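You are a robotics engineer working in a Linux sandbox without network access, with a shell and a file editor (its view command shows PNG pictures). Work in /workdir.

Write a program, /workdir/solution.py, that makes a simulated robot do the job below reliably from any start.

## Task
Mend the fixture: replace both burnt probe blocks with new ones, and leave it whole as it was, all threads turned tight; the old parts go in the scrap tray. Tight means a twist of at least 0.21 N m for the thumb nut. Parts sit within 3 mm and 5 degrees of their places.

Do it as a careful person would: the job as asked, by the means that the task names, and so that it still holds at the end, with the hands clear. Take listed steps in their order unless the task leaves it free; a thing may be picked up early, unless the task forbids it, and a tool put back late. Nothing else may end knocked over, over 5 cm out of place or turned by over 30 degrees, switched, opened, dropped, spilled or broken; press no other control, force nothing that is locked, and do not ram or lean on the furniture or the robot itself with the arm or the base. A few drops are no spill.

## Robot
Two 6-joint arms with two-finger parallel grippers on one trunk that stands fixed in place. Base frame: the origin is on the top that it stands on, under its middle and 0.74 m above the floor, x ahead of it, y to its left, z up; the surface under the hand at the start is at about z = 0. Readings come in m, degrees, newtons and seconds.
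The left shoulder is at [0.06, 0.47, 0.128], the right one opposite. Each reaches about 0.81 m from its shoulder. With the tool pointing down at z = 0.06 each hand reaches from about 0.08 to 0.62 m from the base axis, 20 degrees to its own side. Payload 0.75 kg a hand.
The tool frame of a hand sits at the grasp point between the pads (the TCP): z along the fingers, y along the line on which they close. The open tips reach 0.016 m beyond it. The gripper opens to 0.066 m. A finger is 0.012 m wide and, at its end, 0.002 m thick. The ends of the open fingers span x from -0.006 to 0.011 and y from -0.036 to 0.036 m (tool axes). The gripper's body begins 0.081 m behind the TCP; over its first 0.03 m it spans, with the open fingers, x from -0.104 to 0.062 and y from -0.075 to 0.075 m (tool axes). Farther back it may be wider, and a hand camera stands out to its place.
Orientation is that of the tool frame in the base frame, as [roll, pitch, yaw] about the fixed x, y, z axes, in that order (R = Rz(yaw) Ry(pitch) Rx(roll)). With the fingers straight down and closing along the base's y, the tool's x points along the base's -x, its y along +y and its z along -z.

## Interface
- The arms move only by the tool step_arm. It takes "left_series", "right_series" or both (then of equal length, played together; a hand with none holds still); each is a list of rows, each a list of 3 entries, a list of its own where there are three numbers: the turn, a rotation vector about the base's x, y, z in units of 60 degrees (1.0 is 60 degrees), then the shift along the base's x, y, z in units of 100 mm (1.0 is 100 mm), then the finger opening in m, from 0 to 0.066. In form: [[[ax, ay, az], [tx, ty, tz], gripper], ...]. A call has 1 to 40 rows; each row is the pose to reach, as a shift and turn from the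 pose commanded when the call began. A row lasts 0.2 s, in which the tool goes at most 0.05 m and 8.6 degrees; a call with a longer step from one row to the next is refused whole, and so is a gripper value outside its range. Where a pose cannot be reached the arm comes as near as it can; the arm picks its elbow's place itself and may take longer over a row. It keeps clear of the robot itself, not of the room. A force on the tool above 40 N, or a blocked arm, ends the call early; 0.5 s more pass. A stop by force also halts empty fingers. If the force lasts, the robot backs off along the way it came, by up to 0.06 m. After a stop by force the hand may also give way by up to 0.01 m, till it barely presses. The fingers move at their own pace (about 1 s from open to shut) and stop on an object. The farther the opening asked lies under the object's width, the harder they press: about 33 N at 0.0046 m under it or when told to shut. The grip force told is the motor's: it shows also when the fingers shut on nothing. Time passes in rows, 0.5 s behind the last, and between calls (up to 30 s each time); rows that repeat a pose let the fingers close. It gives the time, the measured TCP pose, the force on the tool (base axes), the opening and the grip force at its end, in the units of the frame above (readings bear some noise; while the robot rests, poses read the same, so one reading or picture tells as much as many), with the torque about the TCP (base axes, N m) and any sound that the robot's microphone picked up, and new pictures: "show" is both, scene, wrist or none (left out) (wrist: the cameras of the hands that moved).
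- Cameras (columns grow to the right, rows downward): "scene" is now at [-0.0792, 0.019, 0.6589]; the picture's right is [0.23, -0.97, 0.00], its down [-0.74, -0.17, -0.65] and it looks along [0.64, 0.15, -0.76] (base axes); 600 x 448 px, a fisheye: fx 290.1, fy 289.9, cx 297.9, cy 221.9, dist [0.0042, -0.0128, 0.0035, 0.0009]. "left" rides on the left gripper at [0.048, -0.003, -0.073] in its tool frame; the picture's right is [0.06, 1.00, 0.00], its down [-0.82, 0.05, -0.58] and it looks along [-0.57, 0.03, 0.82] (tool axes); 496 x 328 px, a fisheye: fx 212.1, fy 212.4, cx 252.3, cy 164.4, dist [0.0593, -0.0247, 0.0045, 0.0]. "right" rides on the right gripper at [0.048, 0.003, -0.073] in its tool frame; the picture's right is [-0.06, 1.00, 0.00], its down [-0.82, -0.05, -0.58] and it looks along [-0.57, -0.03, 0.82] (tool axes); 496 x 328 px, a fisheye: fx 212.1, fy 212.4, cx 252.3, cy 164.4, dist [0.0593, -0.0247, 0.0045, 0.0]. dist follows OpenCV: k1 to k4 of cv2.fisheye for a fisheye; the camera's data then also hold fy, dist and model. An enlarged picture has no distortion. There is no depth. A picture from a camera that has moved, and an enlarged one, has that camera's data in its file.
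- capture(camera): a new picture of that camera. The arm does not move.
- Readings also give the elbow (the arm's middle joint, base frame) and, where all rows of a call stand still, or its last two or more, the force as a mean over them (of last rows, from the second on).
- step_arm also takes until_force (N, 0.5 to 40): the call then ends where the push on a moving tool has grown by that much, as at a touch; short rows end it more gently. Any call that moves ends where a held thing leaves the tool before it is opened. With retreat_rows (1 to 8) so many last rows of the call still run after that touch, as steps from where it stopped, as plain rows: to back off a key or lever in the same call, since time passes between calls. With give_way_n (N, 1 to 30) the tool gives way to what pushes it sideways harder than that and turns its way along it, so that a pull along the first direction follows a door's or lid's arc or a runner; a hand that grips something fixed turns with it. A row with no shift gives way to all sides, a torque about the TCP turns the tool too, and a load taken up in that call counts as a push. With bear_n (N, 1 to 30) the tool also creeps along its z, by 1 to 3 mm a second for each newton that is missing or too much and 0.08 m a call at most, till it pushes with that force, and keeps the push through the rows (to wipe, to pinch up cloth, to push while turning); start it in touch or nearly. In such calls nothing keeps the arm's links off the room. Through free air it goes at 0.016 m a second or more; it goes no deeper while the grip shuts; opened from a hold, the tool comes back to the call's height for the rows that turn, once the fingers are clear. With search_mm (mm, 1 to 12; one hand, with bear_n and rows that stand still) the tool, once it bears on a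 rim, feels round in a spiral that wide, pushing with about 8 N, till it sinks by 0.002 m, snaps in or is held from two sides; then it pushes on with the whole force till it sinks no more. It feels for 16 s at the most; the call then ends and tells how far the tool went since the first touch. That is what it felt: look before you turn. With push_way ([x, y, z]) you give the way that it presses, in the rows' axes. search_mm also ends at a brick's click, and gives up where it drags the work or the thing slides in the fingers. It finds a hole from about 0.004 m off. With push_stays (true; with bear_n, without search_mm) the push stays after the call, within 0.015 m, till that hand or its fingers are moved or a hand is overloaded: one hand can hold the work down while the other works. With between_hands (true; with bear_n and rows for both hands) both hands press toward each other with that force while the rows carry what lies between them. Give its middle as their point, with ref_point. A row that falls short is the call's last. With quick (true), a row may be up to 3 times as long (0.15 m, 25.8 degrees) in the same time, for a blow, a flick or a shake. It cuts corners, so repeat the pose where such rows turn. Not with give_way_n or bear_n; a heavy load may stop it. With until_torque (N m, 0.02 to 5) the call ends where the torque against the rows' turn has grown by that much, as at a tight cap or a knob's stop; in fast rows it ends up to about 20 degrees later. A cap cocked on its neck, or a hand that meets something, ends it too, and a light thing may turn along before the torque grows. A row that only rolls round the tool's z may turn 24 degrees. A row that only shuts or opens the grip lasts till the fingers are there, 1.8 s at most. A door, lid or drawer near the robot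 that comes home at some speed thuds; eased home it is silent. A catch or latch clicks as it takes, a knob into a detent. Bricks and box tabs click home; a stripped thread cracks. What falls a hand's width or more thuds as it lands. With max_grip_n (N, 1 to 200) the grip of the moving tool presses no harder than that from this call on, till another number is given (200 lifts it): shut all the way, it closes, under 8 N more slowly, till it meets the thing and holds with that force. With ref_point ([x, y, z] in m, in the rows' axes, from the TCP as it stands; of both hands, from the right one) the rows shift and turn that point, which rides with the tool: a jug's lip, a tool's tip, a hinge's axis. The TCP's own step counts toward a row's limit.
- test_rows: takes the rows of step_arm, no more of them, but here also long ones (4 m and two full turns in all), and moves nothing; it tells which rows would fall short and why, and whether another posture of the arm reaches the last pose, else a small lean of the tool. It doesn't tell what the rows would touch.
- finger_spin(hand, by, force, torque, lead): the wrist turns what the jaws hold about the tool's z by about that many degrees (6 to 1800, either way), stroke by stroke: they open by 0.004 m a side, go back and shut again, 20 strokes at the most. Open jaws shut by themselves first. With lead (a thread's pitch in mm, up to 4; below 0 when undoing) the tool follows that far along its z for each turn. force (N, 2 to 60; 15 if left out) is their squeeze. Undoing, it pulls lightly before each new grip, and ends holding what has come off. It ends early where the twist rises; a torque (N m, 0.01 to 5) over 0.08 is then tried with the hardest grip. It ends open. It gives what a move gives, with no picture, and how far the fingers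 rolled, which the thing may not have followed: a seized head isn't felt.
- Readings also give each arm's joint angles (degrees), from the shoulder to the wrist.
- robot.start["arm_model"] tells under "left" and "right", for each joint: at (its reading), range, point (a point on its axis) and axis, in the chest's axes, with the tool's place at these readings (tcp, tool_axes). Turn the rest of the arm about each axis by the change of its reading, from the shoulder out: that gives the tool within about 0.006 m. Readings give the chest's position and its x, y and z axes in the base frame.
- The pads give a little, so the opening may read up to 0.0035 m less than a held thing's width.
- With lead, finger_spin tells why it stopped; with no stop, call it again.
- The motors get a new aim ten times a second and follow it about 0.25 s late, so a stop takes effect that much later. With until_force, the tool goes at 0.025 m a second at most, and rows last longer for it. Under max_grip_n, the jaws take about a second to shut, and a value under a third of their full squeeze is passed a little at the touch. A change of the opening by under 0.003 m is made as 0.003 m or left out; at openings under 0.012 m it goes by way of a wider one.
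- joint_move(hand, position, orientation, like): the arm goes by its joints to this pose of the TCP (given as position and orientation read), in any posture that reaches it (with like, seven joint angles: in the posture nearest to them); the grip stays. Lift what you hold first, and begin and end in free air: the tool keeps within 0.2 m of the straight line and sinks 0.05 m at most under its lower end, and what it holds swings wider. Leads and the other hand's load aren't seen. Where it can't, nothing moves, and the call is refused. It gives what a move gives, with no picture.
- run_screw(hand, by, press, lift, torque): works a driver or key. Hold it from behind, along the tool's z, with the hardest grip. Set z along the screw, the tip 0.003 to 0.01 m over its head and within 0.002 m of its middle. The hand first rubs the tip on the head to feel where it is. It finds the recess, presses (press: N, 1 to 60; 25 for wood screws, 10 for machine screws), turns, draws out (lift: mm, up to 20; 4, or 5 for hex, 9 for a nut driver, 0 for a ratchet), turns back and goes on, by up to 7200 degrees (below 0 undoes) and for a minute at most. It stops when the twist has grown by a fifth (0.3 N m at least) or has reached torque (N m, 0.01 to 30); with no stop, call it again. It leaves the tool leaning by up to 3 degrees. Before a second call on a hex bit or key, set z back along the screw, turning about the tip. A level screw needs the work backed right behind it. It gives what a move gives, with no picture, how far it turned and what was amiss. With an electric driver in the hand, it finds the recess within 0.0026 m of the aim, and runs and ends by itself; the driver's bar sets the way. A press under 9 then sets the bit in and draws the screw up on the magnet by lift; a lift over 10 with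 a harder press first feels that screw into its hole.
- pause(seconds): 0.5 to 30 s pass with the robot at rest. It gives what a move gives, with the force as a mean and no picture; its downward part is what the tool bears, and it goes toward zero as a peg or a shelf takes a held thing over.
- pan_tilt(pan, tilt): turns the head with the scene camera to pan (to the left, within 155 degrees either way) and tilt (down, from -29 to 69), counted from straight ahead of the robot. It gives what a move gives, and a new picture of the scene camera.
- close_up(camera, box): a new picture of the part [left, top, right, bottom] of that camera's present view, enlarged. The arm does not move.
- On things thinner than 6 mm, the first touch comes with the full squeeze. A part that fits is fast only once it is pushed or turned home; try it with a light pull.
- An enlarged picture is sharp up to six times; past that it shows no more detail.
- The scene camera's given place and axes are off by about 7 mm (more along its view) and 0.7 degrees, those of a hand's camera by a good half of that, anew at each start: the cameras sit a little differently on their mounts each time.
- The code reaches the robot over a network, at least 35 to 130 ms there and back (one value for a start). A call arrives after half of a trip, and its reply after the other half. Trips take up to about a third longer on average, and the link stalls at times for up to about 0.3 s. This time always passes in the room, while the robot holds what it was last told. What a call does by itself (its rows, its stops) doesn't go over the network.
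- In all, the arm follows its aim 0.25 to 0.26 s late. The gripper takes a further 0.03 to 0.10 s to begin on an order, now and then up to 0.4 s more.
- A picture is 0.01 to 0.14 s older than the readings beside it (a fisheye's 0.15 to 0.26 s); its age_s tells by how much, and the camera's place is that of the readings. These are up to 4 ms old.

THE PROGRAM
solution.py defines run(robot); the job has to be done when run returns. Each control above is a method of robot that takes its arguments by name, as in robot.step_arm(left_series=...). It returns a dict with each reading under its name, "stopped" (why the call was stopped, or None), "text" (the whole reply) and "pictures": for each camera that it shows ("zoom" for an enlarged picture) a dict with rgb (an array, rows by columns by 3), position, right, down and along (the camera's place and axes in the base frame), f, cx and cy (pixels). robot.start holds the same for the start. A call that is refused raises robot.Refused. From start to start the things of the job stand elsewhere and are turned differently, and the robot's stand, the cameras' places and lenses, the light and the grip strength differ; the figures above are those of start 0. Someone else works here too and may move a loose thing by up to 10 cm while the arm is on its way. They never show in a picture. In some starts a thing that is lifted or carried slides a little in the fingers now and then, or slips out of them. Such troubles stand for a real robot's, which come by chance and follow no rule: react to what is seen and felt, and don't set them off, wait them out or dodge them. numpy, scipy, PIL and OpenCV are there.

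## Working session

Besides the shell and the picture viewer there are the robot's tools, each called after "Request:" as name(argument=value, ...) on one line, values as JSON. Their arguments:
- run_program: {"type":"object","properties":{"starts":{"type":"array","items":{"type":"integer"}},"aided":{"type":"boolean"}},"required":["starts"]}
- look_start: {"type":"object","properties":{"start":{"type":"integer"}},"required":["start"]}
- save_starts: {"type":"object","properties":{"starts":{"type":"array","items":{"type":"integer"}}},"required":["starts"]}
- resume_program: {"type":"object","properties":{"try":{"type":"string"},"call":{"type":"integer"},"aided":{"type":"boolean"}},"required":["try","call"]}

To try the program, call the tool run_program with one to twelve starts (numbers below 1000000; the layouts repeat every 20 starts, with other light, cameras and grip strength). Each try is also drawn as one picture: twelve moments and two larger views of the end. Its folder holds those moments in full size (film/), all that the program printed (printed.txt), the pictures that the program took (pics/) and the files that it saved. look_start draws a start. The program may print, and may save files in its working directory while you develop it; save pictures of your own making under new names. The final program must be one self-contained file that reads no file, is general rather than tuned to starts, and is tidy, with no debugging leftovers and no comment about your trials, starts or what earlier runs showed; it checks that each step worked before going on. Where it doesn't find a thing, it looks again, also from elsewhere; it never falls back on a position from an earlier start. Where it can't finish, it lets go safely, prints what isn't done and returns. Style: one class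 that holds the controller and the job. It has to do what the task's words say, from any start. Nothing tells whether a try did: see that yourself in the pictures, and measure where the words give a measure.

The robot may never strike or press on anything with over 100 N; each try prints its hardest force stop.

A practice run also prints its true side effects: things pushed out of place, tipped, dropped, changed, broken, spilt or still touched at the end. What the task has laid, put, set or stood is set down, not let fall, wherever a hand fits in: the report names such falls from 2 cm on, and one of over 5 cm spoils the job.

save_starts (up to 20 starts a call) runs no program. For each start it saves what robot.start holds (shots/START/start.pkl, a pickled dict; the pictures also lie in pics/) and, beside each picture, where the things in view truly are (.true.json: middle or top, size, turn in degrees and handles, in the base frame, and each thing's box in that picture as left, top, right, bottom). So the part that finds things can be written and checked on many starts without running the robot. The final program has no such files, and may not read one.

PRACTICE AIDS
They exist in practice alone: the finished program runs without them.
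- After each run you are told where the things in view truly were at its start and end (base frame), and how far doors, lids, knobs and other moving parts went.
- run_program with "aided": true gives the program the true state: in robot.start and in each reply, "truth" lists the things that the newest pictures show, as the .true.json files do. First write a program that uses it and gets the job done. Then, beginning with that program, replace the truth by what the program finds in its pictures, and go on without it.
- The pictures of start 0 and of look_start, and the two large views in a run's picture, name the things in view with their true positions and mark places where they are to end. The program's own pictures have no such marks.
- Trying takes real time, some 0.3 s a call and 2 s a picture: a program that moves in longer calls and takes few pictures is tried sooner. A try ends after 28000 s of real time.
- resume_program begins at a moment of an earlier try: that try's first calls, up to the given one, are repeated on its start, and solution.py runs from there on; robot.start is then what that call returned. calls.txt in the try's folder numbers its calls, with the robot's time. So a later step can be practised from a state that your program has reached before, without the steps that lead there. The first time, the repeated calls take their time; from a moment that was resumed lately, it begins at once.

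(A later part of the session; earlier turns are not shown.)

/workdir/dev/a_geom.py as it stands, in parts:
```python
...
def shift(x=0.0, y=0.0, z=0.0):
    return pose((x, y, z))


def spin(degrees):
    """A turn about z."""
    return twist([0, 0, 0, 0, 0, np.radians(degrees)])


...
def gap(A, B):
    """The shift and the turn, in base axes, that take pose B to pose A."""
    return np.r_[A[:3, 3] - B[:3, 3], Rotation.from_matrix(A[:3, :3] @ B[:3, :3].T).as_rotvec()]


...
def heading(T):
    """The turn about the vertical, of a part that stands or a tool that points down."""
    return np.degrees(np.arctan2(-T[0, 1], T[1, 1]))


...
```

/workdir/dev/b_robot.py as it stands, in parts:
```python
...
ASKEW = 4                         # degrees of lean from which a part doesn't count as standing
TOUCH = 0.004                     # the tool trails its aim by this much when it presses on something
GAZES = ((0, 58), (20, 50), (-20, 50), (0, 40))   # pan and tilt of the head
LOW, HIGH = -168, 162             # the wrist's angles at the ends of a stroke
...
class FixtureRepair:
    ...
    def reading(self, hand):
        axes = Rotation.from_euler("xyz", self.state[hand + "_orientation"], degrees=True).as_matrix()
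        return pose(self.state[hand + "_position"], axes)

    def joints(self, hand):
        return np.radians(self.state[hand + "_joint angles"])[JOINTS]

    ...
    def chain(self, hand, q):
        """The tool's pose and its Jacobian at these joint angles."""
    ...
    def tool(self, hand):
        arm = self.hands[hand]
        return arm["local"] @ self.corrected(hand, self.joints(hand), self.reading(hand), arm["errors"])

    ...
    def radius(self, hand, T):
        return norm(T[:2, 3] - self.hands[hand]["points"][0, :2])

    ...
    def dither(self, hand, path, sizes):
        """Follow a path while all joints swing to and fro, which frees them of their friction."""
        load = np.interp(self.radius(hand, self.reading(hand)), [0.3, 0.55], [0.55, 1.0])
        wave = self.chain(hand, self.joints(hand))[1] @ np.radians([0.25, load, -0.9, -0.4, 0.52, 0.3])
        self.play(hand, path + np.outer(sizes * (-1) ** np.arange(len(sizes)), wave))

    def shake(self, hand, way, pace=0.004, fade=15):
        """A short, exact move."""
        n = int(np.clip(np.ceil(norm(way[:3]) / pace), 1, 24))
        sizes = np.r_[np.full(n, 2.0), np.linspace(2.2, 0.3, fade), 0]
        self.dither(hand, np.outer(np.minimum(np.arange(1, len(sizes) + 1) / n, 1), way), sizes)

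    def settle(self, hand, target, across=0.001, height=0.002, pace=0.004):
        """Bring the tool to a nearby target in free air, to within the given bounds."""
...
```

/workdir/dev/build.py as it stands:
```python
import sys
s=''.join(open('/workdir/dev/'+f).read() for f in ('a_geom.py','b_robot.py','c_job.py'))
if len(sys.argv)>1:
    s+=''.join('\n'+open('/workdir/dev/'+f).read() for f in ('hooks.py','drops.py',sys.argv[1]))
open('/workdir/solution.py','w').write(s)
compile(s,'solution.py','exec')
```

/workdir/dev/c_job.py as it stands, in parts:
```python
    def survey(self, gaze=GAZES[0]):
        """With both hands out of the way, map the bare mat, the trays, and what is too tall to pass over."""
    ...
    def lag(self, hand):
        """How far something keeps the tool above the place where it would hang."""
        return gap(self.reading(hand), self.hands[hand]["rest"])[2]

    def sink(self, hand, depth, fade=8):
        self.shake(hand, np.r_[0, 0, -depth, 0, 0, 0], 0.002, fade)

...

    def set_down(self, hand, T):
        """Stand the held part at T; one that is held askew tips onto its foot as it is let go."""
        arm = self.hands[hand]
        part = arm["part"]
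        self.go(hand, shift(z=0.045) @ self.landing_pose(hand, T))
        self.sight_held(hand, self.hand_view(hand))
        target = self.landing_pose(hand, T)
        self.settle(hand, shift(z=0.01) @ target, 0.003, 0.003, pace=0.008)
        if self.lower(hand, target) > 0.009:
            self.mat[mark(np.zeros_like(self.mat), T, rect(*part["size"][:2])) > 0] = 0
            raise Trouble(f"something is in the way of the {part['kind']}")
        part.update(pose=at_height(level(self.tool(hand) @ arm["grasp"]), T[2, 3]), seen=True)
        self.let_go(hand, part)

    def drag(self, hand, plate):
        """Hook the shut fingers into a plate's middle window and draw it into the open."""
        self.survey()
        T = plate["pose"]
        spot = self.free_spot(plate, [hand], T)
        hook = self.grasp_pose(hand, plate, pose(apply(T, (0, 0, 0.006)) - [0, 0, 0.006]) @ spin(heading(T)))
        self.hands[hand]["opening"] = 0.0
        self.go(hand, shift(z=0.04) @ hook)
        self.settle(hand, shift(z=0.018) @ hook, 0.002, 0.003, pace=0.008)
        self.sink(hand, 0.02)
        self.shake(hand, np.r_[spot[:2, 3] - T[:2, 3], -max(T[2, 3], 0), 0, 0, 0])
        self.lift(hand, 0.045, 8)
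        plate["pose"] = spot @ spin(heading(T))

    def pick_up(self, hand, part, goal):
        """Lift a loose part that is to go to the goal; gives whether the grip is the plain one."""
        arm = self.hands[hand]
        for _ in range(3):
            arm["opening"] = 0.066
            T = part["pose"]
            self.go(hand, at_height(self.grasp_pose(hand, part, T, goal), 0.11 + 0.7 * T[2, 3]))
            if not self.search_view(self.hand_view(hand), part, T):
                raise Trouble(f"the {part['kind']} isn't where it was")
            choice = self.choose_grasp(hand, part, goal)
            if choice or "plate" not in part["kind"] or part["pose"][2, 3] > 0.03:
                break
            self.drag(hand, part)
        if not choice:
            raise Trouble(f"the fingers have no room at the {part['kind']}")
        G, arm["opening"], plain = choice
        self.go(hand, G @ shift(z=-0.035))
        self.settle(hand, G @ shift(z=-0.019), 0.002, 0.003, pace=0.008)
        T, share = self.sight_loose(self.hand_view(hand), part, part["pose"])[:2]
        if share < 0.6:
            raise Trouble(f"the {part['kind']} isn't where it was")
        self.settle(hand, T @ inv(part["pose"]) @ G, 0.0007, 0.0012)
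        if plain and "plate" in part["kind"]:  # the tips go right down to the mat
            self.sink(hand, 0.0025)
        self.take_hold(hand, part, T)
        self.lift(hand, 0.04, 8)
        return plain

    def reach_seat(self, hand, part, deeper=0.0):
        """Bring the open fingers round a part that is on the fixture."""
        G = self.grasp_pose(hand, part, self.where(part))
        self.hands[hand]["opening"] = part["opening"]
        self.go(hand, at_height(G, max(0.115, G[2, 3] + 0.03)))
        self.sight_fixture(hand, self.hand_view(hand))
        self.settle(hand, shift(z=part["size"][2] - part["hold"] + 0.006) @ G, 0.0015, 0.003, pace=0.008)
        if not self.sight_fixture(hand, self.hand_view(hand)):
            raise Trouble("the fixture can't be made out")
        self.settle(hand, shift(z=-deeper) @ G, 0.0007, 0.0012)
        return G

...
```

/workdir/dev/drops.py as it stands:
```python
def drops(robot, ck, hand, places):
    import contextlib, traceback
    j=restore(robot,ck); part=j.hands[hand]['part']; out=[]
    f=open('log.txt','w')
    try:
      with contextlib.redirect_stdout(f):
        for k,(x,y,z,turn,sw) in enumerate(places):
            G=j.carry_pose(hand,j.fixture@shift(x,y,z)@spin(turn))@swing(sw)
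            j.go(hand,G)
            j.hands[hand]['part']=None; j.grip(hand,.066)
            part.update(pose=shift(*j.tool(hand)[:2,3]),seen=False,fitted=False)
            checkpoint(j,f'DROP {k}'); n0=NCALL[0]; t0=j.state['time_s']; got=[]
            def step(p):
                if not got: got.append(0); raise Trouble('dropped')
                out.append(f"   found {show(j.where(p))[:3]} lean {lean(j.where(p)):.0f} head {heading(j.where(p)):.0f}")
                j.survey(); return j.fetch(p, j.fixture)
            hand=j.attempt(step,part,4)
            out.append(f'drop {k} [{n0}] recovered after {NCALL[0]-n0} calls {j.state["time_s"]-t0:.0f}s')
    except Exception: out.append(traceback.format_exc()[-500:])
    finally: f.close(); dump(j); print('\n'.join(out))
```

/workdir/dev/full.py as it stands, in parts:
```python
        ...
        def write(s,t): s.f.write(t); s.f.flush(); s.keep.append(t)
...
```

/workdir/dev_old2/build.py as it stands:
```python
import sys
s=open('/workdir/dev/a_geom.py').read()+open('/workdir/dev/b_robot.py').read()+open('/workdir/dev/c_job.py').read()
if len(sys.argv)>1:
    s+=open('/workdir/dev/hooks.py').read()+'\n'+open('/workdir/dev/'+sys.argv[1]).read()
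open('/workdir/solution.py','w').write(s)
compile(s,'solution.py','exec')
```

```bash
cd /workdir
python3 - <<'E'
p='/workdir/dev/c_job.py'; s=open(p).read()
def rep(a,b):
    global s
    assert s.count(a)==1,(s.count(a),a)
    s=s.replace(a,b)
i=s.index("    def sink("); j=s.index("    def set_down")
s=s[:i]+'''    def touch(self, hand):
        """The lag that tells a touch from friction; nearer its foot the arm is stiffer."""
        return 0.008 * self.radius(hand, self.reading(hand))

    def sink(self, hand, depth):
        self.shake(hand, np.r_[0, 0, -depth, 0, 0, 0], 0.002, 8)

    def lower(self, hand, target):
        """Go down in short steps till the tool meets something; gives how far it is above the target."""
        for _ in range(10):
            left = gap(self.tool(hand), target)[2]
            if self.lag(hand) > self.touch(hand) or left < -0.012:
                break
            self.sink(hand, np.interp(left, [0, 0.003], [1.5, 2.2]) * self.touch(hand) - self.lag(hand))
        return gap(self.tool(hand), target)[2]

    def feel(self, hand, first, turn):
        """Press lightly and slide to and fro in four directions, till what is held drops into its place."""
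        k = np.arange(1, 37)
        angle = np.radians(first + 45 * ((k - 1) // 8))
        slide = 0.003 * np.sin(k * np.pi / 4) * (k <= 32)
        path = np.zeros((36, 6))
        path[:, 0], path[:, 1] = slide * np.cos(angle), slide * np.sin(angle)
        path[:, 2] = self.lag(hand) - 1.3 * self.touch(hand)
        path[:, 5] = np.radians(turn) * np.sin(k * np.pi / 16) * (k <= 32)
        self.dither(hand, path, np.r_[np.full(28, 2.0), np.linspace(2, 0, 8)])

    def insert(self, hand, target):
        """Work the held part down to the target, feeling round where it catches."""
        for first, turn in ((0, 0), (22, 1.3), (45, -1.3)):
            if self.lower(hand, target) < 0.0025:
                return
            self.feel(hand, first, turn)
        self.lower(hand, target)

'''+s[j:]
rep('''        self.sink(hand, 0.02)
''','''        self.lower(hand, hook)
''')
rep('''        plate["pose"] = spot @ spin(heading(T))
''','''        plate["pose"] = spot @ spin(heading(T))
        self.survey()
''')
rep('''        self.survey()
        T = plate["pose"]
''','''        T = plate["pose"]
''')
rep('''self.settle(hand, T @ inv(part["pose"]) @ G, 0.0007, 0.0012)''','''self.settle(hand, T @ inv(part["pose"]) @ G, 0.0012, 0.0012)''')
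rep('''self.settle(hand, shift(z=-deeper) @ G, 0.0007, 0.0012)''','''self.settle(hand, shift(z=-deeper) @ G, 0.001, 0.0012)''')
rep('''self.settle(hand, shift(z=0.01) @ target, 0.003, 0.003, pace=0.008)''','''self.settle(hand, shift(z=0.011) @ target, 0.003, 0.004, pace=0.008)''')
open(p,'w').write(s)
p='/workdir/dev/b_robot.py'; s=open(p).read()
rep('''TOUCH = 0.004                     # the tool trails its aim by this much when it presses on something
''','')
rep('''        load = np.interp(self.radius(hand, self.reading(hand)), [0.3, 0.55], [0.55, 1.0])
        wave = self.chain(hand, self.joints(hand))[1] @ np.radians([0.25, load, -0.9, -0.4, 0.52, 0.3])''',
'''        load = np.interp(self.radius(hand, self.reading(hand)), [0.3, 0.55], [0, 1])
        degrees = [0.25, 0.55 + 0.45 * load, -0.7 - 0.25 * load, -0.4, 0.5, 0.3]
        wave = self.chain(hand, self.joints(hand))[1] @ np.radians(degrees)''')
open(p,'w').write(s)
E
cat > dev/x14.py <<'E'
def run(robot):
    drops(robot,'024_start15/ck/322.pkl','right',[(-.015,-.01,.098,5,0),(.06,0,.06,0,0),(.0,-.07,.1,15,0),(.025,.0,.098,-10,0),(-.05,-.13,.1,-15,0)])
E
python3 dev/build.py x14.py
```

```text
(no output)
```

Request:
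resume_program(try="024_start15", call=322)

```text
start 15: the program ran to its end; ended at 1035 s after 118 calls; force stops 1, the hardest at 40 N; side effects: none; picture: runs/028_start15/film.png
truly, at the start (base frame, m): probe block middle [0.221, -0.336, 0.023], turned -85.0 degrees; probe block middle [0.275, -0.05, 0.049], turned -90.0 degrees; probe block middle [0.227, -0.396, 0.023], turned -85.0 degrees; guide plate middle [0.275, -0.05, 0.053], turned -90.0 degrees; nest plate middle [0.275, -0.05, 0.063], turned -90.0 degrees; thumb nut middle [0.275, 0.02, 0.075], turned -90.0 degrees; thumb nut middle [0.275, -0.12, 0.075], turned -90.0 degrees; burnt probe block middle [0.275, -0.016, 0.049], turned -90.0 degrees; burnt probe block middle [0.275, -0.084, 0.049], turned -90.0 degrees; scrap tray inside top [0.355, 0.22, 0.004], turned -90.0 degrees; block tray middle [0.224, -0.366, 0.008], turned -85.0 degrees; scrap tray middle [0.355, 0.22, 0.013], turned -90.0 degrees
truly, at the end (base frame, m): probe block middle [0.275, -0.016, 0.049], turned -90.0 degrees; probe block middle [0.275, -0.05, 0.049], turned -90.0 degrees; probe block middle [0.275, -0.084, 0.049], turned -90.0 degrees; guide plate middle [0.356, -0.054, 0.004], turned -90.0 degrees; nest plate middle [0.395, -0.259, 0.006], turned -90.0 degrees; thumb nut middle [0.239, 0.135, 0.008], turned -165.0 degrees; thumb nut middle [0.149, -0.131, 0.008], turned -154.0 degrees; burnt probe block middle [0.353, 0.192, 0.023], turned -89.0 degrees; burnt probe block middle [0.352, 0.252, 0.023], turned -90.0 degrees; scrap tray inside top [0.355, 0.22, 0.004], turned -90.0 degrees; leaflet middle [0.582, 0.013, 0.133], turned -80.0 degrees; scrap tray middle [0.355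, 0.22, 0.013], turned -90.0 degrees; block tray middle [0.224, -0.366, 0.008], turned -85.0 degrees
   found [165.17 -64.8   12.78] lean 7 head -10
drop 0 [326] recovered after 49 calls 102s
   found [371.66 -43.53   0.39] lean 0 head 179
   found [371.37 -43.65   0.51] lean 0 head 179
   found [356.17 -45.62   2.05] lean 0 head 180
Traceback (most recent call last):
  File "solution.py", line 1657, in drops
    hand=j.attempt(step,part,4)
  File "solution.py", line 1469, in attempt
    raise Trouble(f"the {part['kind']} couldn't be dealt with in {tries} tries")
<run_path>.Trouble: the guide plate couldn't be dealt with in 4 tries
```

```bash
cd /workdir; wc -l dev/*.py solution.py; ls runs | tail -8
```

```text
   516 dev/a_geom.py
   366 dev/b_robot.py
     6 dev/build.py
   640 dev/c_job.py
    42 dev/ctl.py
    20 dev/drops.py
    13 dev/full.py
   116 dev/hooks.py
    34 dev/lib.py
    15 dev/mont.py
    13 dev/plot.py
    10 dev/stat.py
   170 dev/vis.py
    20 dev/x1.py
    18 dev/x10.py
    11 dev/x11.py
     8 dev/x12.py
    28 dev/x13.py
     2 dev/x14.py
    35 dev/x2.py
    31 dev/x3.py
    16 dev/x4.py
    18 dev/x5.py
    11 dev/x6.py
    18 dev/x7.py
    14 dev/x8.py
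    16 dev/x9.py
  1663 solution.py
  3870 total
023_start9
024_start15
024_start2
024_start9
025_start15
026_start15
027_start15
028_start15
```

```bash
cd /workdir; cat dev/a_geom.py
```

```text
"""Mend the probe fixture: take it apart, swap the burnt probe blocks, and build it up again.

The arms are soft and their readings are off by some degrees, so every fine move is measured with
the hand's camera: edge models of the fingers, the fixture and the parts are fitted to its pictures.
Poses are 4 x 4 matrices, lengths are in metres.
"""
from collections import namedtuple
from functools import lru_cache

import cv2
import numpy as np
from numpy.linalg import inv, norm
from scipy.ndimage import gaussian_filter1d, uniform_filter1d
from scipy.optimize import least_squares
from scipy.spatial.transform import Rotation


# ---------------------------------------------------------------------------------------- geometry

def pose(position=(0, 0, 0), axes=None):
    T = np.eye(4)
    T[:3, 3] = position
    if axes is not None:
        T[:3, :3] = axes
    return T


def shift(x=0.0, y=0.0, z=0.0):
    return pose((x, y, z))


def spin(degrees):
    """A turn about z."""
    return twist([0, 0, 0, 0, 0, np.radians(degrees)])


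def swing(degrees):
    """A turn about y."""
    return twist([0, 0, 0, 0, np.radians(degrees), 0])


def twist(v):
    return pose(v[:3], cv2.Rodrigues(np.array(v[3:], float))[0])


def untwist(T):
    return np.r_[T[:3, 3], Rotation.from_matrix(T[:3, :3]).as_rotvec()]


def gap(A, B):
    """The shift and the turn, in base axes, that take pose B to pose A."""
    return np.r_[A[:3, 3] - B[:3, 3], Rotation.from_matrix(A[:3, :3] @ B[:3, :3].T).as_rotvec()]


def distance(A, B):
    """How far apart two poses are, seen from above."""
    return norm(A[:2, 3] - B[:2, 3])


def moved(T, v):
    return pose(T[:3, 3] + v[:3], twist(v)[:3, :3] @ T[:3, :3])


def at_height(T, z):
    return pose((T[0, 3], T[1, 3], z), T[:3, :3])


def level(T):
    """The upright pose with the same place and heading."""
    return pose(T[:3, 3]) @ spin(heading(T))


def apply(T, points):
    return np.asarray(points) @ T[:3, :3].T + T[:3, 3]


def heading(T):
    """The turn about the vertical, of a part that stands or a tool that points down."""
    return np.degrees(np.arctan2(-T[0, 1], T[1, 1]))


def lean(T):
    """Degrees by which a part is off upright."""
    return np.degrees(np.arccos(np.clip(T[2, 2], -1, 1)))


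def pitch(T):
    """Degrees by which a tool is swung about its closing line, from pointing down."""
    return np.degrees(np.arctan2(T[2, 0], -T[2, 2]))


def wrap(degrees, period=360):
    return (degrees + period / 2) % period - period / 2


def grid(*axes):
    return np.stack(np.meshgrid(*axes, indexing="ij"), -1).reshape(-1, len(axes))


def span(limit, step):
    n = int(round(limit / step))
    return np.arange(-n, n + 1) * step


def twists(vectors):
    T = np.tile(np.eye(4), (len(vectors), 1, 1))
    T[:, :3, 3] = vectors[:, :3]
    T[:, :3, :3] = Rotation.from_rotvec(vectors[:, 3:]).as_matrix()
    return T


def spread(mm, degrees):
    """Six standard deviations of a pose, from one or three in millimetres and in degrees."""
    return np.r_[np.ones(3) * mm / 1000, np.radians(np.ones(3) * degrees)]


# ------------------------------------------------------------------------------------------ shapes

def rect(size_x, size_y, x=0.0, y=0.0):
    return np.array([[-1, -1], [1, -1], [1, 1], [-1, 1]]) * [size_x / 2, size_y / 2] + [x, y]


def ring(diameter, x=0.0, y=0.0, sides=16):
    a = (np.arange(sides) + 0.5) * 2 * np.pi / sides
    return np.c_[np.cos(a), np.sin(a)] * diameter / 2 + [x, y]


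def prism(outline, z0, z1, hue, holes=(), foot=True, upper=None):
    """A convex solid. One without a hue only hides things; without foot its lower edges aren't used."""
    n = len(outline)
    i = np.arange(n)
    j = (i + 1) % n
    low = np.c_[outline, np.full(n, z0)]
    high = np.c_[outline if upper is None else upper, np.full(n, z1)]
    normals = np.cross(low[j] - low, high - low)
    normals /= norm(normals, axis=1)[:, None]
    planes = np.r_[np.c_[normals, -(normals * low).sum(1)], [[0, 0, 1, -z1], [0, 0, -1, z0]]]
    edges = [np.c_[high, high[j], i, np.full(n, n)], np.c_[low, high, i, (i - 1) % n]]
    if foot:
        edges.append(np.c_[low, low[j], i, np.full(n, n + 1)])
    return dict(hue=hue, planes=planes, edges=np.concatenate(edges), height=z1 - z0,
                middle=(low + high).mean(0) / 2, top=high.mean(0),
                holes=[np.c_[h, np.full(len(h), z1)] for h in holes])


def placed(solids, T):
    """The solids, moved by T."""
    back = inv(T)
    return [dict(s, planes=s["planes"] @ back, middle=apply(T, s["middle"]), top=apply(T, s["top"]),
                 edges=np.c_[apply(T, s["edges"][:, :3]), apply(T, s["edges"][:, 3:6]), s["edges"][:, 6:]],
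                 holes=[apply(T, h) for h in s["holes"]]) for s in solids]


def unseen(solids):
    return [dict(s, hue=None) for s in solids]


def corners(solids):
    return np.unique(np.concatenate([s["edges"][:, :6].reshape(-1, 3) for s in solids]), axis=0)


def clearance(points, solids):
    """The least gap between some points and some solids; below zero where they cut."""
    return min((points @ s["planes"][:, :3].T + s["planes"][:, 3]).max(1).min() for s in solids)


def walls(size_x, size_y, height):
    """The rim of a tray."""
    return [prism(outline, 0, height, None) for side in (-1, 1) for outline in (
        rect(0.006, size_y, x=side * (size_x / 2 - 0.003)), rect(size_x, 0.006, y=side * (size_y / 2 - 0.003)))]


def finger_tips(opening, length=0.024, margin=0.0):
    """The tapering ends of both fingers, in the tool frame."""
    solids = []
    for side in (-1, 1):
        cuts = []
        for back in (length, 0.0):
            x0, x1 = -0.0013 - 0.357 * back - margin, 0.0087 + 0.196 * back + margin
            y0, y1 = -0.00015 + 0.099 * back - margin, 0.00146 + 0.45 * back + margin
            cuts.append(rect(x1 - x0, y1 - y0, (x0 + x1) / 2, side * (opening + y0 + y1) / 2))
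        solids.append(prism(cuts[0], TIP - length, TIP + margin, "dark", foot=False, upper=cuts[1]))
    return solids


def gripper(opening):
    """What the gripper hides from its own camera."""
    knuckles = [prism(rect(0.03, 0.07, 0.017, side * (opening / 2 + 0.041)), -0.055, -0.032, None)
                for side in (-1, 1)]
    return unseen(finger_tips(opening, 0.065, 0.0004)) + knuckles


@lru_cache
def hull_points(opening):
    """Points all over the fingers and the near face of the gripper's body, in the tool frame."""
    cuts = [corners(finger_tips(opening, length)) for length in np.arange(0.003, 0.075, 0.004)]
    body = grid(np.linspace(-0.104, 0.062, 12), np.linspace(-0.075, 0.075, 11), [-0.081])
    return np.unique(np.concatenate(cuts + [body]), axis=0)


TIP = 0.016                       # the finger tips lie this far beyond the TCP
TIPS = shift(0.0037, 0, TIP)      # their middle, in the tool frame
DOWN = np.diag([-1.0, 1, -1, 1])  # a tool that points down
STUDS = (-0.07, 0.07)             # along the fixture
POCKETS = (-0.034, 0.0, 0.034)
PITCH = 0.00125

BASE = ([prism(rect(0.11, 0.2), 0.0, 0.0295, "pale"), prism(rect(0.043, 0.099), 0.03, 0.038, "dark")]
        + [prism(ring(0.018, 0, y, 8), 0.03, 0.049, None) for y in STUDS]
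        + [prism(ring(0.008, 0, y, 6), 0.049, 0.079, None) for y in STUDS])
WINDOWS = [ring(0.023, 0, y) for y in POCKETS]
STUD_HOLES = [ring(0.009, 0, y, 8) for y in STUDS]


def block_shape(body_hue, pin_hue):
    return [prism(rect(0.036, 0.024), 0, 0.018, body_hue)] + [
        prism(ring(0.0026, x, y, 6), 0.018, 0.038, pin_hue, foot=False, upper=ring(0.0018, x, y, 6))
        for x in (-0.008, 0, 0.008) for y in (-0.004, 0.004)]


# Each part has its origin under its middle and is gripped across its x. Heights in the fixture: entry,
# where it first meets it; stop, where it comes to rest when put on; seat, where it belongs.
# hold is the height above its underside at which the finger tips take it.
KINDS = {
    "nut": dict(solids=[prism(ring(0.0305, sides=12), 0, 0.016, "gold", [ring(0.0088, sides=8)], foot=False)],
                hue="gold", size=(0.03, 0.03, 0.016), period=30,
                entry=0.08, stop=0.0745, seat=0.067, hold=0.005, opening=0.044),
    "nest plate": dict(solids=[prism(rect(0.054, 0.176), 0, 0.010, "blue", WINDOWS + STUD_HOLES)],
                       hue="blue", size=(0.054, 0.176, 0.010), period=180,
                       entry=0.08, stop=0.057, seat=0.057, hold=0.0015, opening=0.066),
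    "guide plate": dict(solids=[prism(rect(0.05, 0.176), 0, 0.008, "gold", WINDOWS + STUD_HOLES)],
                        hue="gold", size=(0.05, 0.176, 0.008), period=180,
                        entry=0.08, stop=0.049, seat=0.049, hold=0.0015, opening=0.066),
    "block": dict(solids=block_shape("pale", "gold"), hue="pale", size=(0.036, 0.024, 0.018), period=180,
                  entry=0.049, stop=0.03, seat=0.03, hold=0.0095, opening=0.05),
    "burnt block": dict(solids=block_shape("brown", "black"), hue="brown", size=(0.036, 0.024, 0.018), period=180,
                        entry=0.049, stop=0.03, seat=0.03, hold=0.01, opening=0.05),
}
SCRAP_TRAY = dict(solids=[prism(rect(0.112, 0.142), 0, 0.025, "red", foot=False, upper=rect(0.12, 0.15))],
                  kind="scrap tray", hue="red", size=(0.12, 0.15, 0.025))
BLOCK_TRAY = dict(hue="blue", size=(0.1, 0.15, 0.016))
TRAY_FLOOR = 0.004


# ---------------------------------------------------------------------------------------- pictures

def camera_pose(picture):
    u, _, v = np.linalg.svd(np.array([picture["right"], picture["down"], picture["along"]]).T)
    return pose(picture["position"], u @ v)


def project(picture, points):
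    """Pixels of points that are given in the camera's frame."""
    x, y, z = np.moveaxis(np.asarray(points, float), -1, 0)
    if "dist" in picture:
        r = np.hypot(x, y) + 1e-12
        angle = np.arctan2(r, z)
        scale = angle * np.polyval(np.r_[picture["dist"][::-1], 1], angle ** 2) / r
    else:
        scale = 1 / np.maximum(z, 1e-4)
    return np.stack([picture["cx"] + picture["f"] * scale * x,
                     picture["cy"] + picture.get("fy", picture["f"]) * scale * y], -1)


def ramp(x, zero, one):
    return np.clip((x - zero) / (one - zero), 0, 1)


def hue_map(rgb, hue):
    """How well each pixel suits a hue, from 0 to 1."""
    rgb = np.asarray(rgb, np.float32)
    r, g, b = np.moveaxis(np.log(rgb + 8), -1, 0)
    if hue == "blue":
        return ramp(b - g, 0.12, 0.3) * ramp(b - r, 0.3, 0.5)
    if hue == "gold":
        return ramp(g - b, 0.25, 0.45) * ramp(r - g, -0.25, -0.08)
    if hue == "green":
        return ramp(g - r, 0.15, 0.3) * ramp(b - g, 0.08, -0.05)
    if hue == "red":
        return ramp(r - g, 0.55, 0.8) * ramp(g - b, 0.6, 0.4)
    if hue == "brown":
        return ramp(r - g, 0.08, 0.18) * ramp(r - g, 0.65, 0.5) * ramp(g - b, 0.02, 0.12) * ramp(g - b, 0.75, 0.55)
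    if hue == "black":
        return ramp(rgb.mean(-1), 45, 25)
    if hue == "pale":
        return ramp(abs(r - g), 0.3, 0.18) * ramp(abs(b - g), 0.4, 0.27) * ramp(rgb.mean(-1), 45, 70)
    return ramp(rgb.mean(-1), 115, 90) * ramp(g - r, 0.33, 0.2) * ramp(b - r, 0.5, 0.35)


def pixels(image, uv):
    uv = uv.astype(np.float32)
    return cv2.remap(image, uv[..., 0], uv[..., 1], cv2.INTER_LINEAR)


def hidden(points, eye, solids):
    """Which points have a solid between them and the eye."""
    out = np.zeros(len(points), bool)
    for solid in solids:
        planes = solid["planes"]
        a = points @ planes[:, :3].T + planes[:, 3]
        b = planes[:, :3] @ eye + planes[:, 3]
        t = a / np.where(abs(a - b) < 1e-12, 1e-12, a - b)
        enter = np.where((a > 0) & (b <= 0), t, 0).max(1)
        leave = np.where((a <= 0) & (b > 0), t, 1).min(1)
        out |= ~((a > 0) & (b > 0)).any(1) & (enter < leave)
    return out


def edge_points(solid, eye, step):
    """Rows of point, tangent, inward direction and a flag that marks the outline."""
    edges = solid["edges"]
    facing = solid["planes"] @ np.r_[eye, 1]
    one, other = facing[edges[:, 6].astype(int)], facing[edges[:, 7].astype(int)]
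    outline = (one > 0) != (other > 0)
    broad = one * solid["height"] > 0.002 * norm(eye - solid["middle"])
    crease = (edges[:, 7] == len(facing) - 2) & (other > 0) & broad
    lines = [np.c_[edges[which, :6], np.tile(np.r_[inner, flag], (which.sum(), 1))]
             for which, inner, flag in ((outline, solid["middle"], 1), (crease, solid["top"], 0))]
    if facing[-2] > 0:
        lines += [np.c_[h, np.roll(h, -1, 0), 3 * h - 2 * h.mean(0), np.zeros(len(h))] for h in solid["holes"]]
    lines = np.concatenate(lines)
    way = lines[:, 3:6] - lines[:, :3]
    length = norm(way, axis=1)
    n = np.maximum(1, np.round(length / step)).astype(int)
    k = np.repeat(np.arange(len(lines)), n)
    points = lines[k, :3] + way[k] * ((np.arange(len(k)) - (np.cumsum(n) - n)[k] + 0.5) / n[k])[:, None]
    inward = lines[k, 6:9] - points
    return np.c_[points, way[k] / length[k, None], inward / norm(inward, axis=1)[:, None], lines[k, 9]]


def visible_edges(view, solids, T, step):
    """The edge points of solids at pose T that a view shows, with their pixels and outward normals."""
    M = inv(view["camera"]) @ T
    eye = inv(M)[:3, 3]
    rows, hues = [], []
    for solid in solids:
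        if solid["hue"]:
            e = edge_points(solid, eye, step)
            toward = eye - e[:, :3]
            near = e[:, :3] + 0.0008 * toward / norm(toward, axis=1)[:, None] + 0.0003 * e[:, 6:9]
            covered = hidden(near, eye, [s for s in solids if s is not solid])
            e = e[~covered & ~hidden(apply(T, near), view["camera"][:3, 3], view["screens"])]
            rows.append(e)
            hues += [solid["hue"]] * len(e)
    e, hues = np.concatenate(rows), np.array(hues)
    local = apply(M, e[:, :3])
    uv = project(view, local)
    along = project(view, apply(M, e[:, :3] + 1e-4 * e[:, 3:6])) - uv
    inward = project(view, apply(M, e[:, :3] + 1e-4 * e[:, 6:9])) - uv
    normal = along[:, ::-1] * [-1, 1] / (norm(along, axis=1)[:, None] + 1e-12)
    normal *= np.where((inward * normal).sum(1) > 0, -1, 1)[:, None]
    shown = (local[:, 2] > 0.01) & (uv > 4).all(1) & (uv < np.array(view["rgb"].shape[1::-1]) - 5).all(1)
    return e[shown, :3], uv[shown], normal[shown], e[shown, 9] > 0, hues[shown]


def seek_edges(view, uv, normal, outline, hues, reach):
    """Search along the normals for edges with the right hue inside; gives offsets and scores."""
    s = span(reach + 5, 0.5)
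    line = uv[:, None] + s[None, :, None] * normal[:, None]
    along = (normal[:, ::-1] * [-1, 1])[:, None]
    image = view["rgb"].astype(np.float32)
    profile = sum(pixels(image, line + k * along) for k in (-1, 0, 1)) / 3
    slope = 2 * norm(gaussian_filter1d(profile, 1.2, axis=1, order=1), axis=2)
    suits = np.zeros(slope.shape)
    for hue in set(hues):
        suits[hues == hue] = hue_map(profile[hues == hue], hue)
    suits = uniform_filter1d(suits, 5, axis=1)
    inside = np.roll(suits, 5, 1)
    fall = np.maximum(inside - np.roll(suits, -5, 1), 0)
    gate = np.where(outline[:, None], np.maximum(fall, 0.15 * inside), (inside + fall) / 2)
    peak = (slope >= np.roll(slope, 1, 1)) & (slope > np.roll(slope, -1, 1)) & (slope > 4) & (abs(s) <= reach)
    score = peak * gate * slope / (slope + 12)
    i = np.arange(len(uv))
    j = np.clip((score * np.exp(-0.5 * (s / reach) ** 2)).argmax(1), 1, len(s) - 2)
    before, at, after = slope[i, j - 1], slope[i, j], slope[i, j + 1]
    return s[j] + 0.25 * np.clip((before - after) / np.minimum(before - 2 * at + after, -1e-6), -2, 2), score[i, j]


def outline_scores(view, solids, T, candidates, blur=3.0):
    """For candidate poses near T: how well the outline parts the solids' hue from its surroundings."""
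    points, _, normal, outline, hues = visible_edges(view, solids, T, 0.004)
    score = np.zeros(len(candidates))
    M = inv(view["camera"]) @ candidates
    for hue in set(hues[outline]):
        k = outline & (hues == hue)
        uv = project(view, points[k] @ M[:, :3, :3].transpose(0, 2, 1) + M[:, None, :3, 3])
        suits = cv2.GaussianBlur(hue_map(view["rgb"], hue).astype(np.float32), (0, 0), blur)
        score += (pixels(suits, uv - 1.5 * blur * normal[k]) - pixels(suits, uv + 1.5 * blur * normal[k])).sum(1)
    return score / max(outline.sum(), 10)


# share: of the edge points, those that agree; merit: the same, but lower where few of them show;
# information: what the pictures tell of the pose, as a matrix in its own axes.
Fit = namedtuple("Fit", "pose share merit information")


def best(fits):
    return max(fits, key=lambda f: f.merit)


def fit(sights, prior, sigma, start=None, reach=12, step=0.003):
    """Fit one pose to the edges in sights, a list of (view, solids)."""
    T = prior if start is None else start
    stiffness = np.diag(sigma ** -2.0)
    for r in [reach * 0.55 ** k for k in range(8) if reach * 0.55 ** k > 2.6] + [2.5, 2.5]:
        found, scores = [], []
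        for view, solids in sights:
            points, uv, normal, outline, hues = visible_edges(view, solids, T, step)
            if len(points):
                offset, score = seek_edges(view, uv, normal, outline, hues, r)
                found.append((view, inv(view["camera"]), points, normal, (uv * normal).sum(1) + offset))
                scores.append(score)
        if sum(map(len, scores)) < 12:
            return Fit(T, 0.0, 0.0, np.zeros((6, 6)))
        scores = np.concatenate(scores)

        def misses(at):
            return np.concatenate([(project(v, apply(back @ at, p)) * n).sum(1) - o for v, back, p, n, o in found])

        for scale in (r / 1.5, r / 2.5, r / 4):
            e = misses(T)
            J = np.stack([(misses(T @ twist(d)) - e) / 1e-5 for d in np.eye(6) * 1e-5], 1)
            weight = scores / (1 + (e / scale) ** 2) ** 2 / (2 * max(scale, 0.6)) ** 2
            information = J.T @ (J * weight[:, None])
            pull = J.T @ (weight * e) + stiffness @ untwist(inv(prior) @ T)
            T = T @ twist(-np.linalg.solve(information + stiffness, pull))
    agree = (abs(misses(T)) < 1.3) & (scores > 0.08)
    return Fit(T, agree.mean(), agree.sum() / (len(agree) + 40), information)


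def silhouettes(view, hue):
    """Outlines of the patches of a hue in a picture. Pale ones are also split into warm and cold."""
    masks = [hue_map(view["rgb"], hue) > 0.5]
    if hue == "pale":
        red, _, blue = np.moveaxis(np.log(cv2.GaussianBlur(view["rgb"], (0, 0), 1) + 8.0), -1, 0)
        masks += [masks[0] & (red - blue + 0.2 * (red - 5) > cut) for cut in (-0.06, 0.0, 0.06, 0.12, 0.18)]
    found = []
    for mask in masks:
        mask = cv2.morphologyEx(mask.astype(np.uint8), cv2.MORPH_OPEN, np.ones((5, 5), np.uint8))
        for contour in cv2.findContours(mask, cv2.RETR_LIST, cv2.CHAIN_APPROX_SIMPLE)[0]:
            reach = (contour[:, 0] @ ring(2).T).max(0)
            if cv2.contourArea(contour, True) < -150 and all(abs(reach - other).max() > 3 for other in found):
                found.append(reach)
    return found


def fill_silhouette(view, solid, reach, turns):
    """Place a solid, turned in given ways, so that it fills an outline; gives poses and misfits, the best first.

    The outline is given by how far it reaches in sixteen directions of an undistorted picture.
    """
    ways, camera = ring(2), view["camera"]
    points = (corners([solid]) - solid["middle"]) @ turns.transpose(0, 2, 1)
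    uv, depth = np.tile(reach @ ways / 8, (len(turns), 1)), np.full(len(turns), 0.2)
    for _ in range(4):
        ray = np.c_[(uv - [view["cx"], view["cy"]]) / view["f"], np.ones(len(uv))]
        to_mat = (camera[2, 3] + points[..., 2].min(1)) / np.maximum(-ray @ camera[2, :3], 0.1)
        depth = np.minimum(np.maximum(depth, 0.1), to_mat)
        middles = ray * depth[:, None]
        own = (project(view, points @ camera[:3, :3] + middles[:, None]) @ ways.T).max(1)
        uv, depth = uv + (reach - own) @ ways / 8, depth * own.mean(1) / reach.mean()
    poses = np.tile(np.eye(4), (len(turns), 1, 1))
    poses[:, :3, :3], poses[:, :3, 3] = turns, apply(camera, middles) - turns @ solid["middle"]
    misfit = np.sqrt(abs(reach - own) + 0.5).mean(1) + 10 * (poses[:, 2, 3] > 0.12)
    return poses[misfit.argsort()], np.sort(misfit)


def match_silhouettes(view, part, wanted):
    """Poses of a part, any way up, that fit those patches of its colour whose places are wanted."""
    body, random = part["solids"][0], np.random.default_rng(0)
    turns = Rotation.from_quat(random.normal(size=(4000, 4))).as_matrix()
    faces = [(0, 0), (90, 0), (-90, 0), (0, 90), (0, -90)]
    if "block" not in part["kind"]:
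        turns, faces = turns[turns[:, 2, 2] > -0.1], faces[:1]
    rough = [(*fill_silhouette(view, body, reach, turns[:400]), reach) for reach in silhouettes(view, part["hue"])]
    rough = sorted((entry for entry in rough if wanted(entry[0][0])), key=lambda entry: entry[1][0])
    for _, _, reach in rough[:8]:
        guesses = []
        for T in fill_silhouette(view, body, reach, turns)[0][:20]:
            nearby = Rotation.from_rotvec(random.normal(0, 0.07, (80, 3))).as_matrix() @ T[:3, :3]
            guesses.append(fill_silhouette(view, body, reach, nearby)[0][0])
        for face in faces:
            lying = Rotation.from_euler("xyz", [(*face, yaw) for yaw in range(0, 180, 12)], degrees=True)
            guesses += list(fill_silhouette(view, body, reach, lying.as_matrix())[0][:4])
        yield best(fit([(view, part["solids"])], T, spread(10, 10), reach=10, step=0.002) for T in guesses).pose


def plan_view(view, z):
    """The picture, laid onto the level z and sampled on MAP."""
    local = apply(inv(view["camera"]), np.dstack([MAP, np.full(MAP.shape[:2], z)]))
    return pixels(view["rgb"], np.where(local[..., 2:] > 0.01, project(view, local), -9))


CELL = 0.002
MAP = np.stack(np.meshgrid(np.arange(-0.1, 0.7, CELL), np.arange(-0.6, 0.6, CELL), indexing="ij"), -1)


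def patches(view, hue, z, least, most):
    """Poses (x across, y along) of the patches of a hue on level z whose two sides lie between bounds."""
    mask = (hue_map(plan_view(view, z), hue) > 0.5).astype(np.uint8)
    out = []
    for contour in cv2.findContours(mask, cv2.RETR_EXTERNAL, cv2.CHAIN_APPROX_SIMPLE)[0]:
        (column, row), (wide, high), angle = cv2.minAreaRect(contour)
        sides = (np.sort([wide, high]) + 1) * CELL
        if all(sides > least) and all(sides < most):
            x, y = MAP[0, 0] + np.array([row, column]) * CELL
            out.append(shift(x, y) @ spin(wrap((0 if wide > high else 90) - angle, 180)))
    return out


def mark(mask, T, outline):
    """Fill an outline, given in the frame T, into a mask on MAP."""
    cells = (apply(T, np.c_[outline, np.zeros(len(outline))])[:, :2] - MAP[0, 0]) / CELL
    return cv2.fillPoly(mask, [np.round(cells[:, ::-1]).astype(np.int32)], 1)
```

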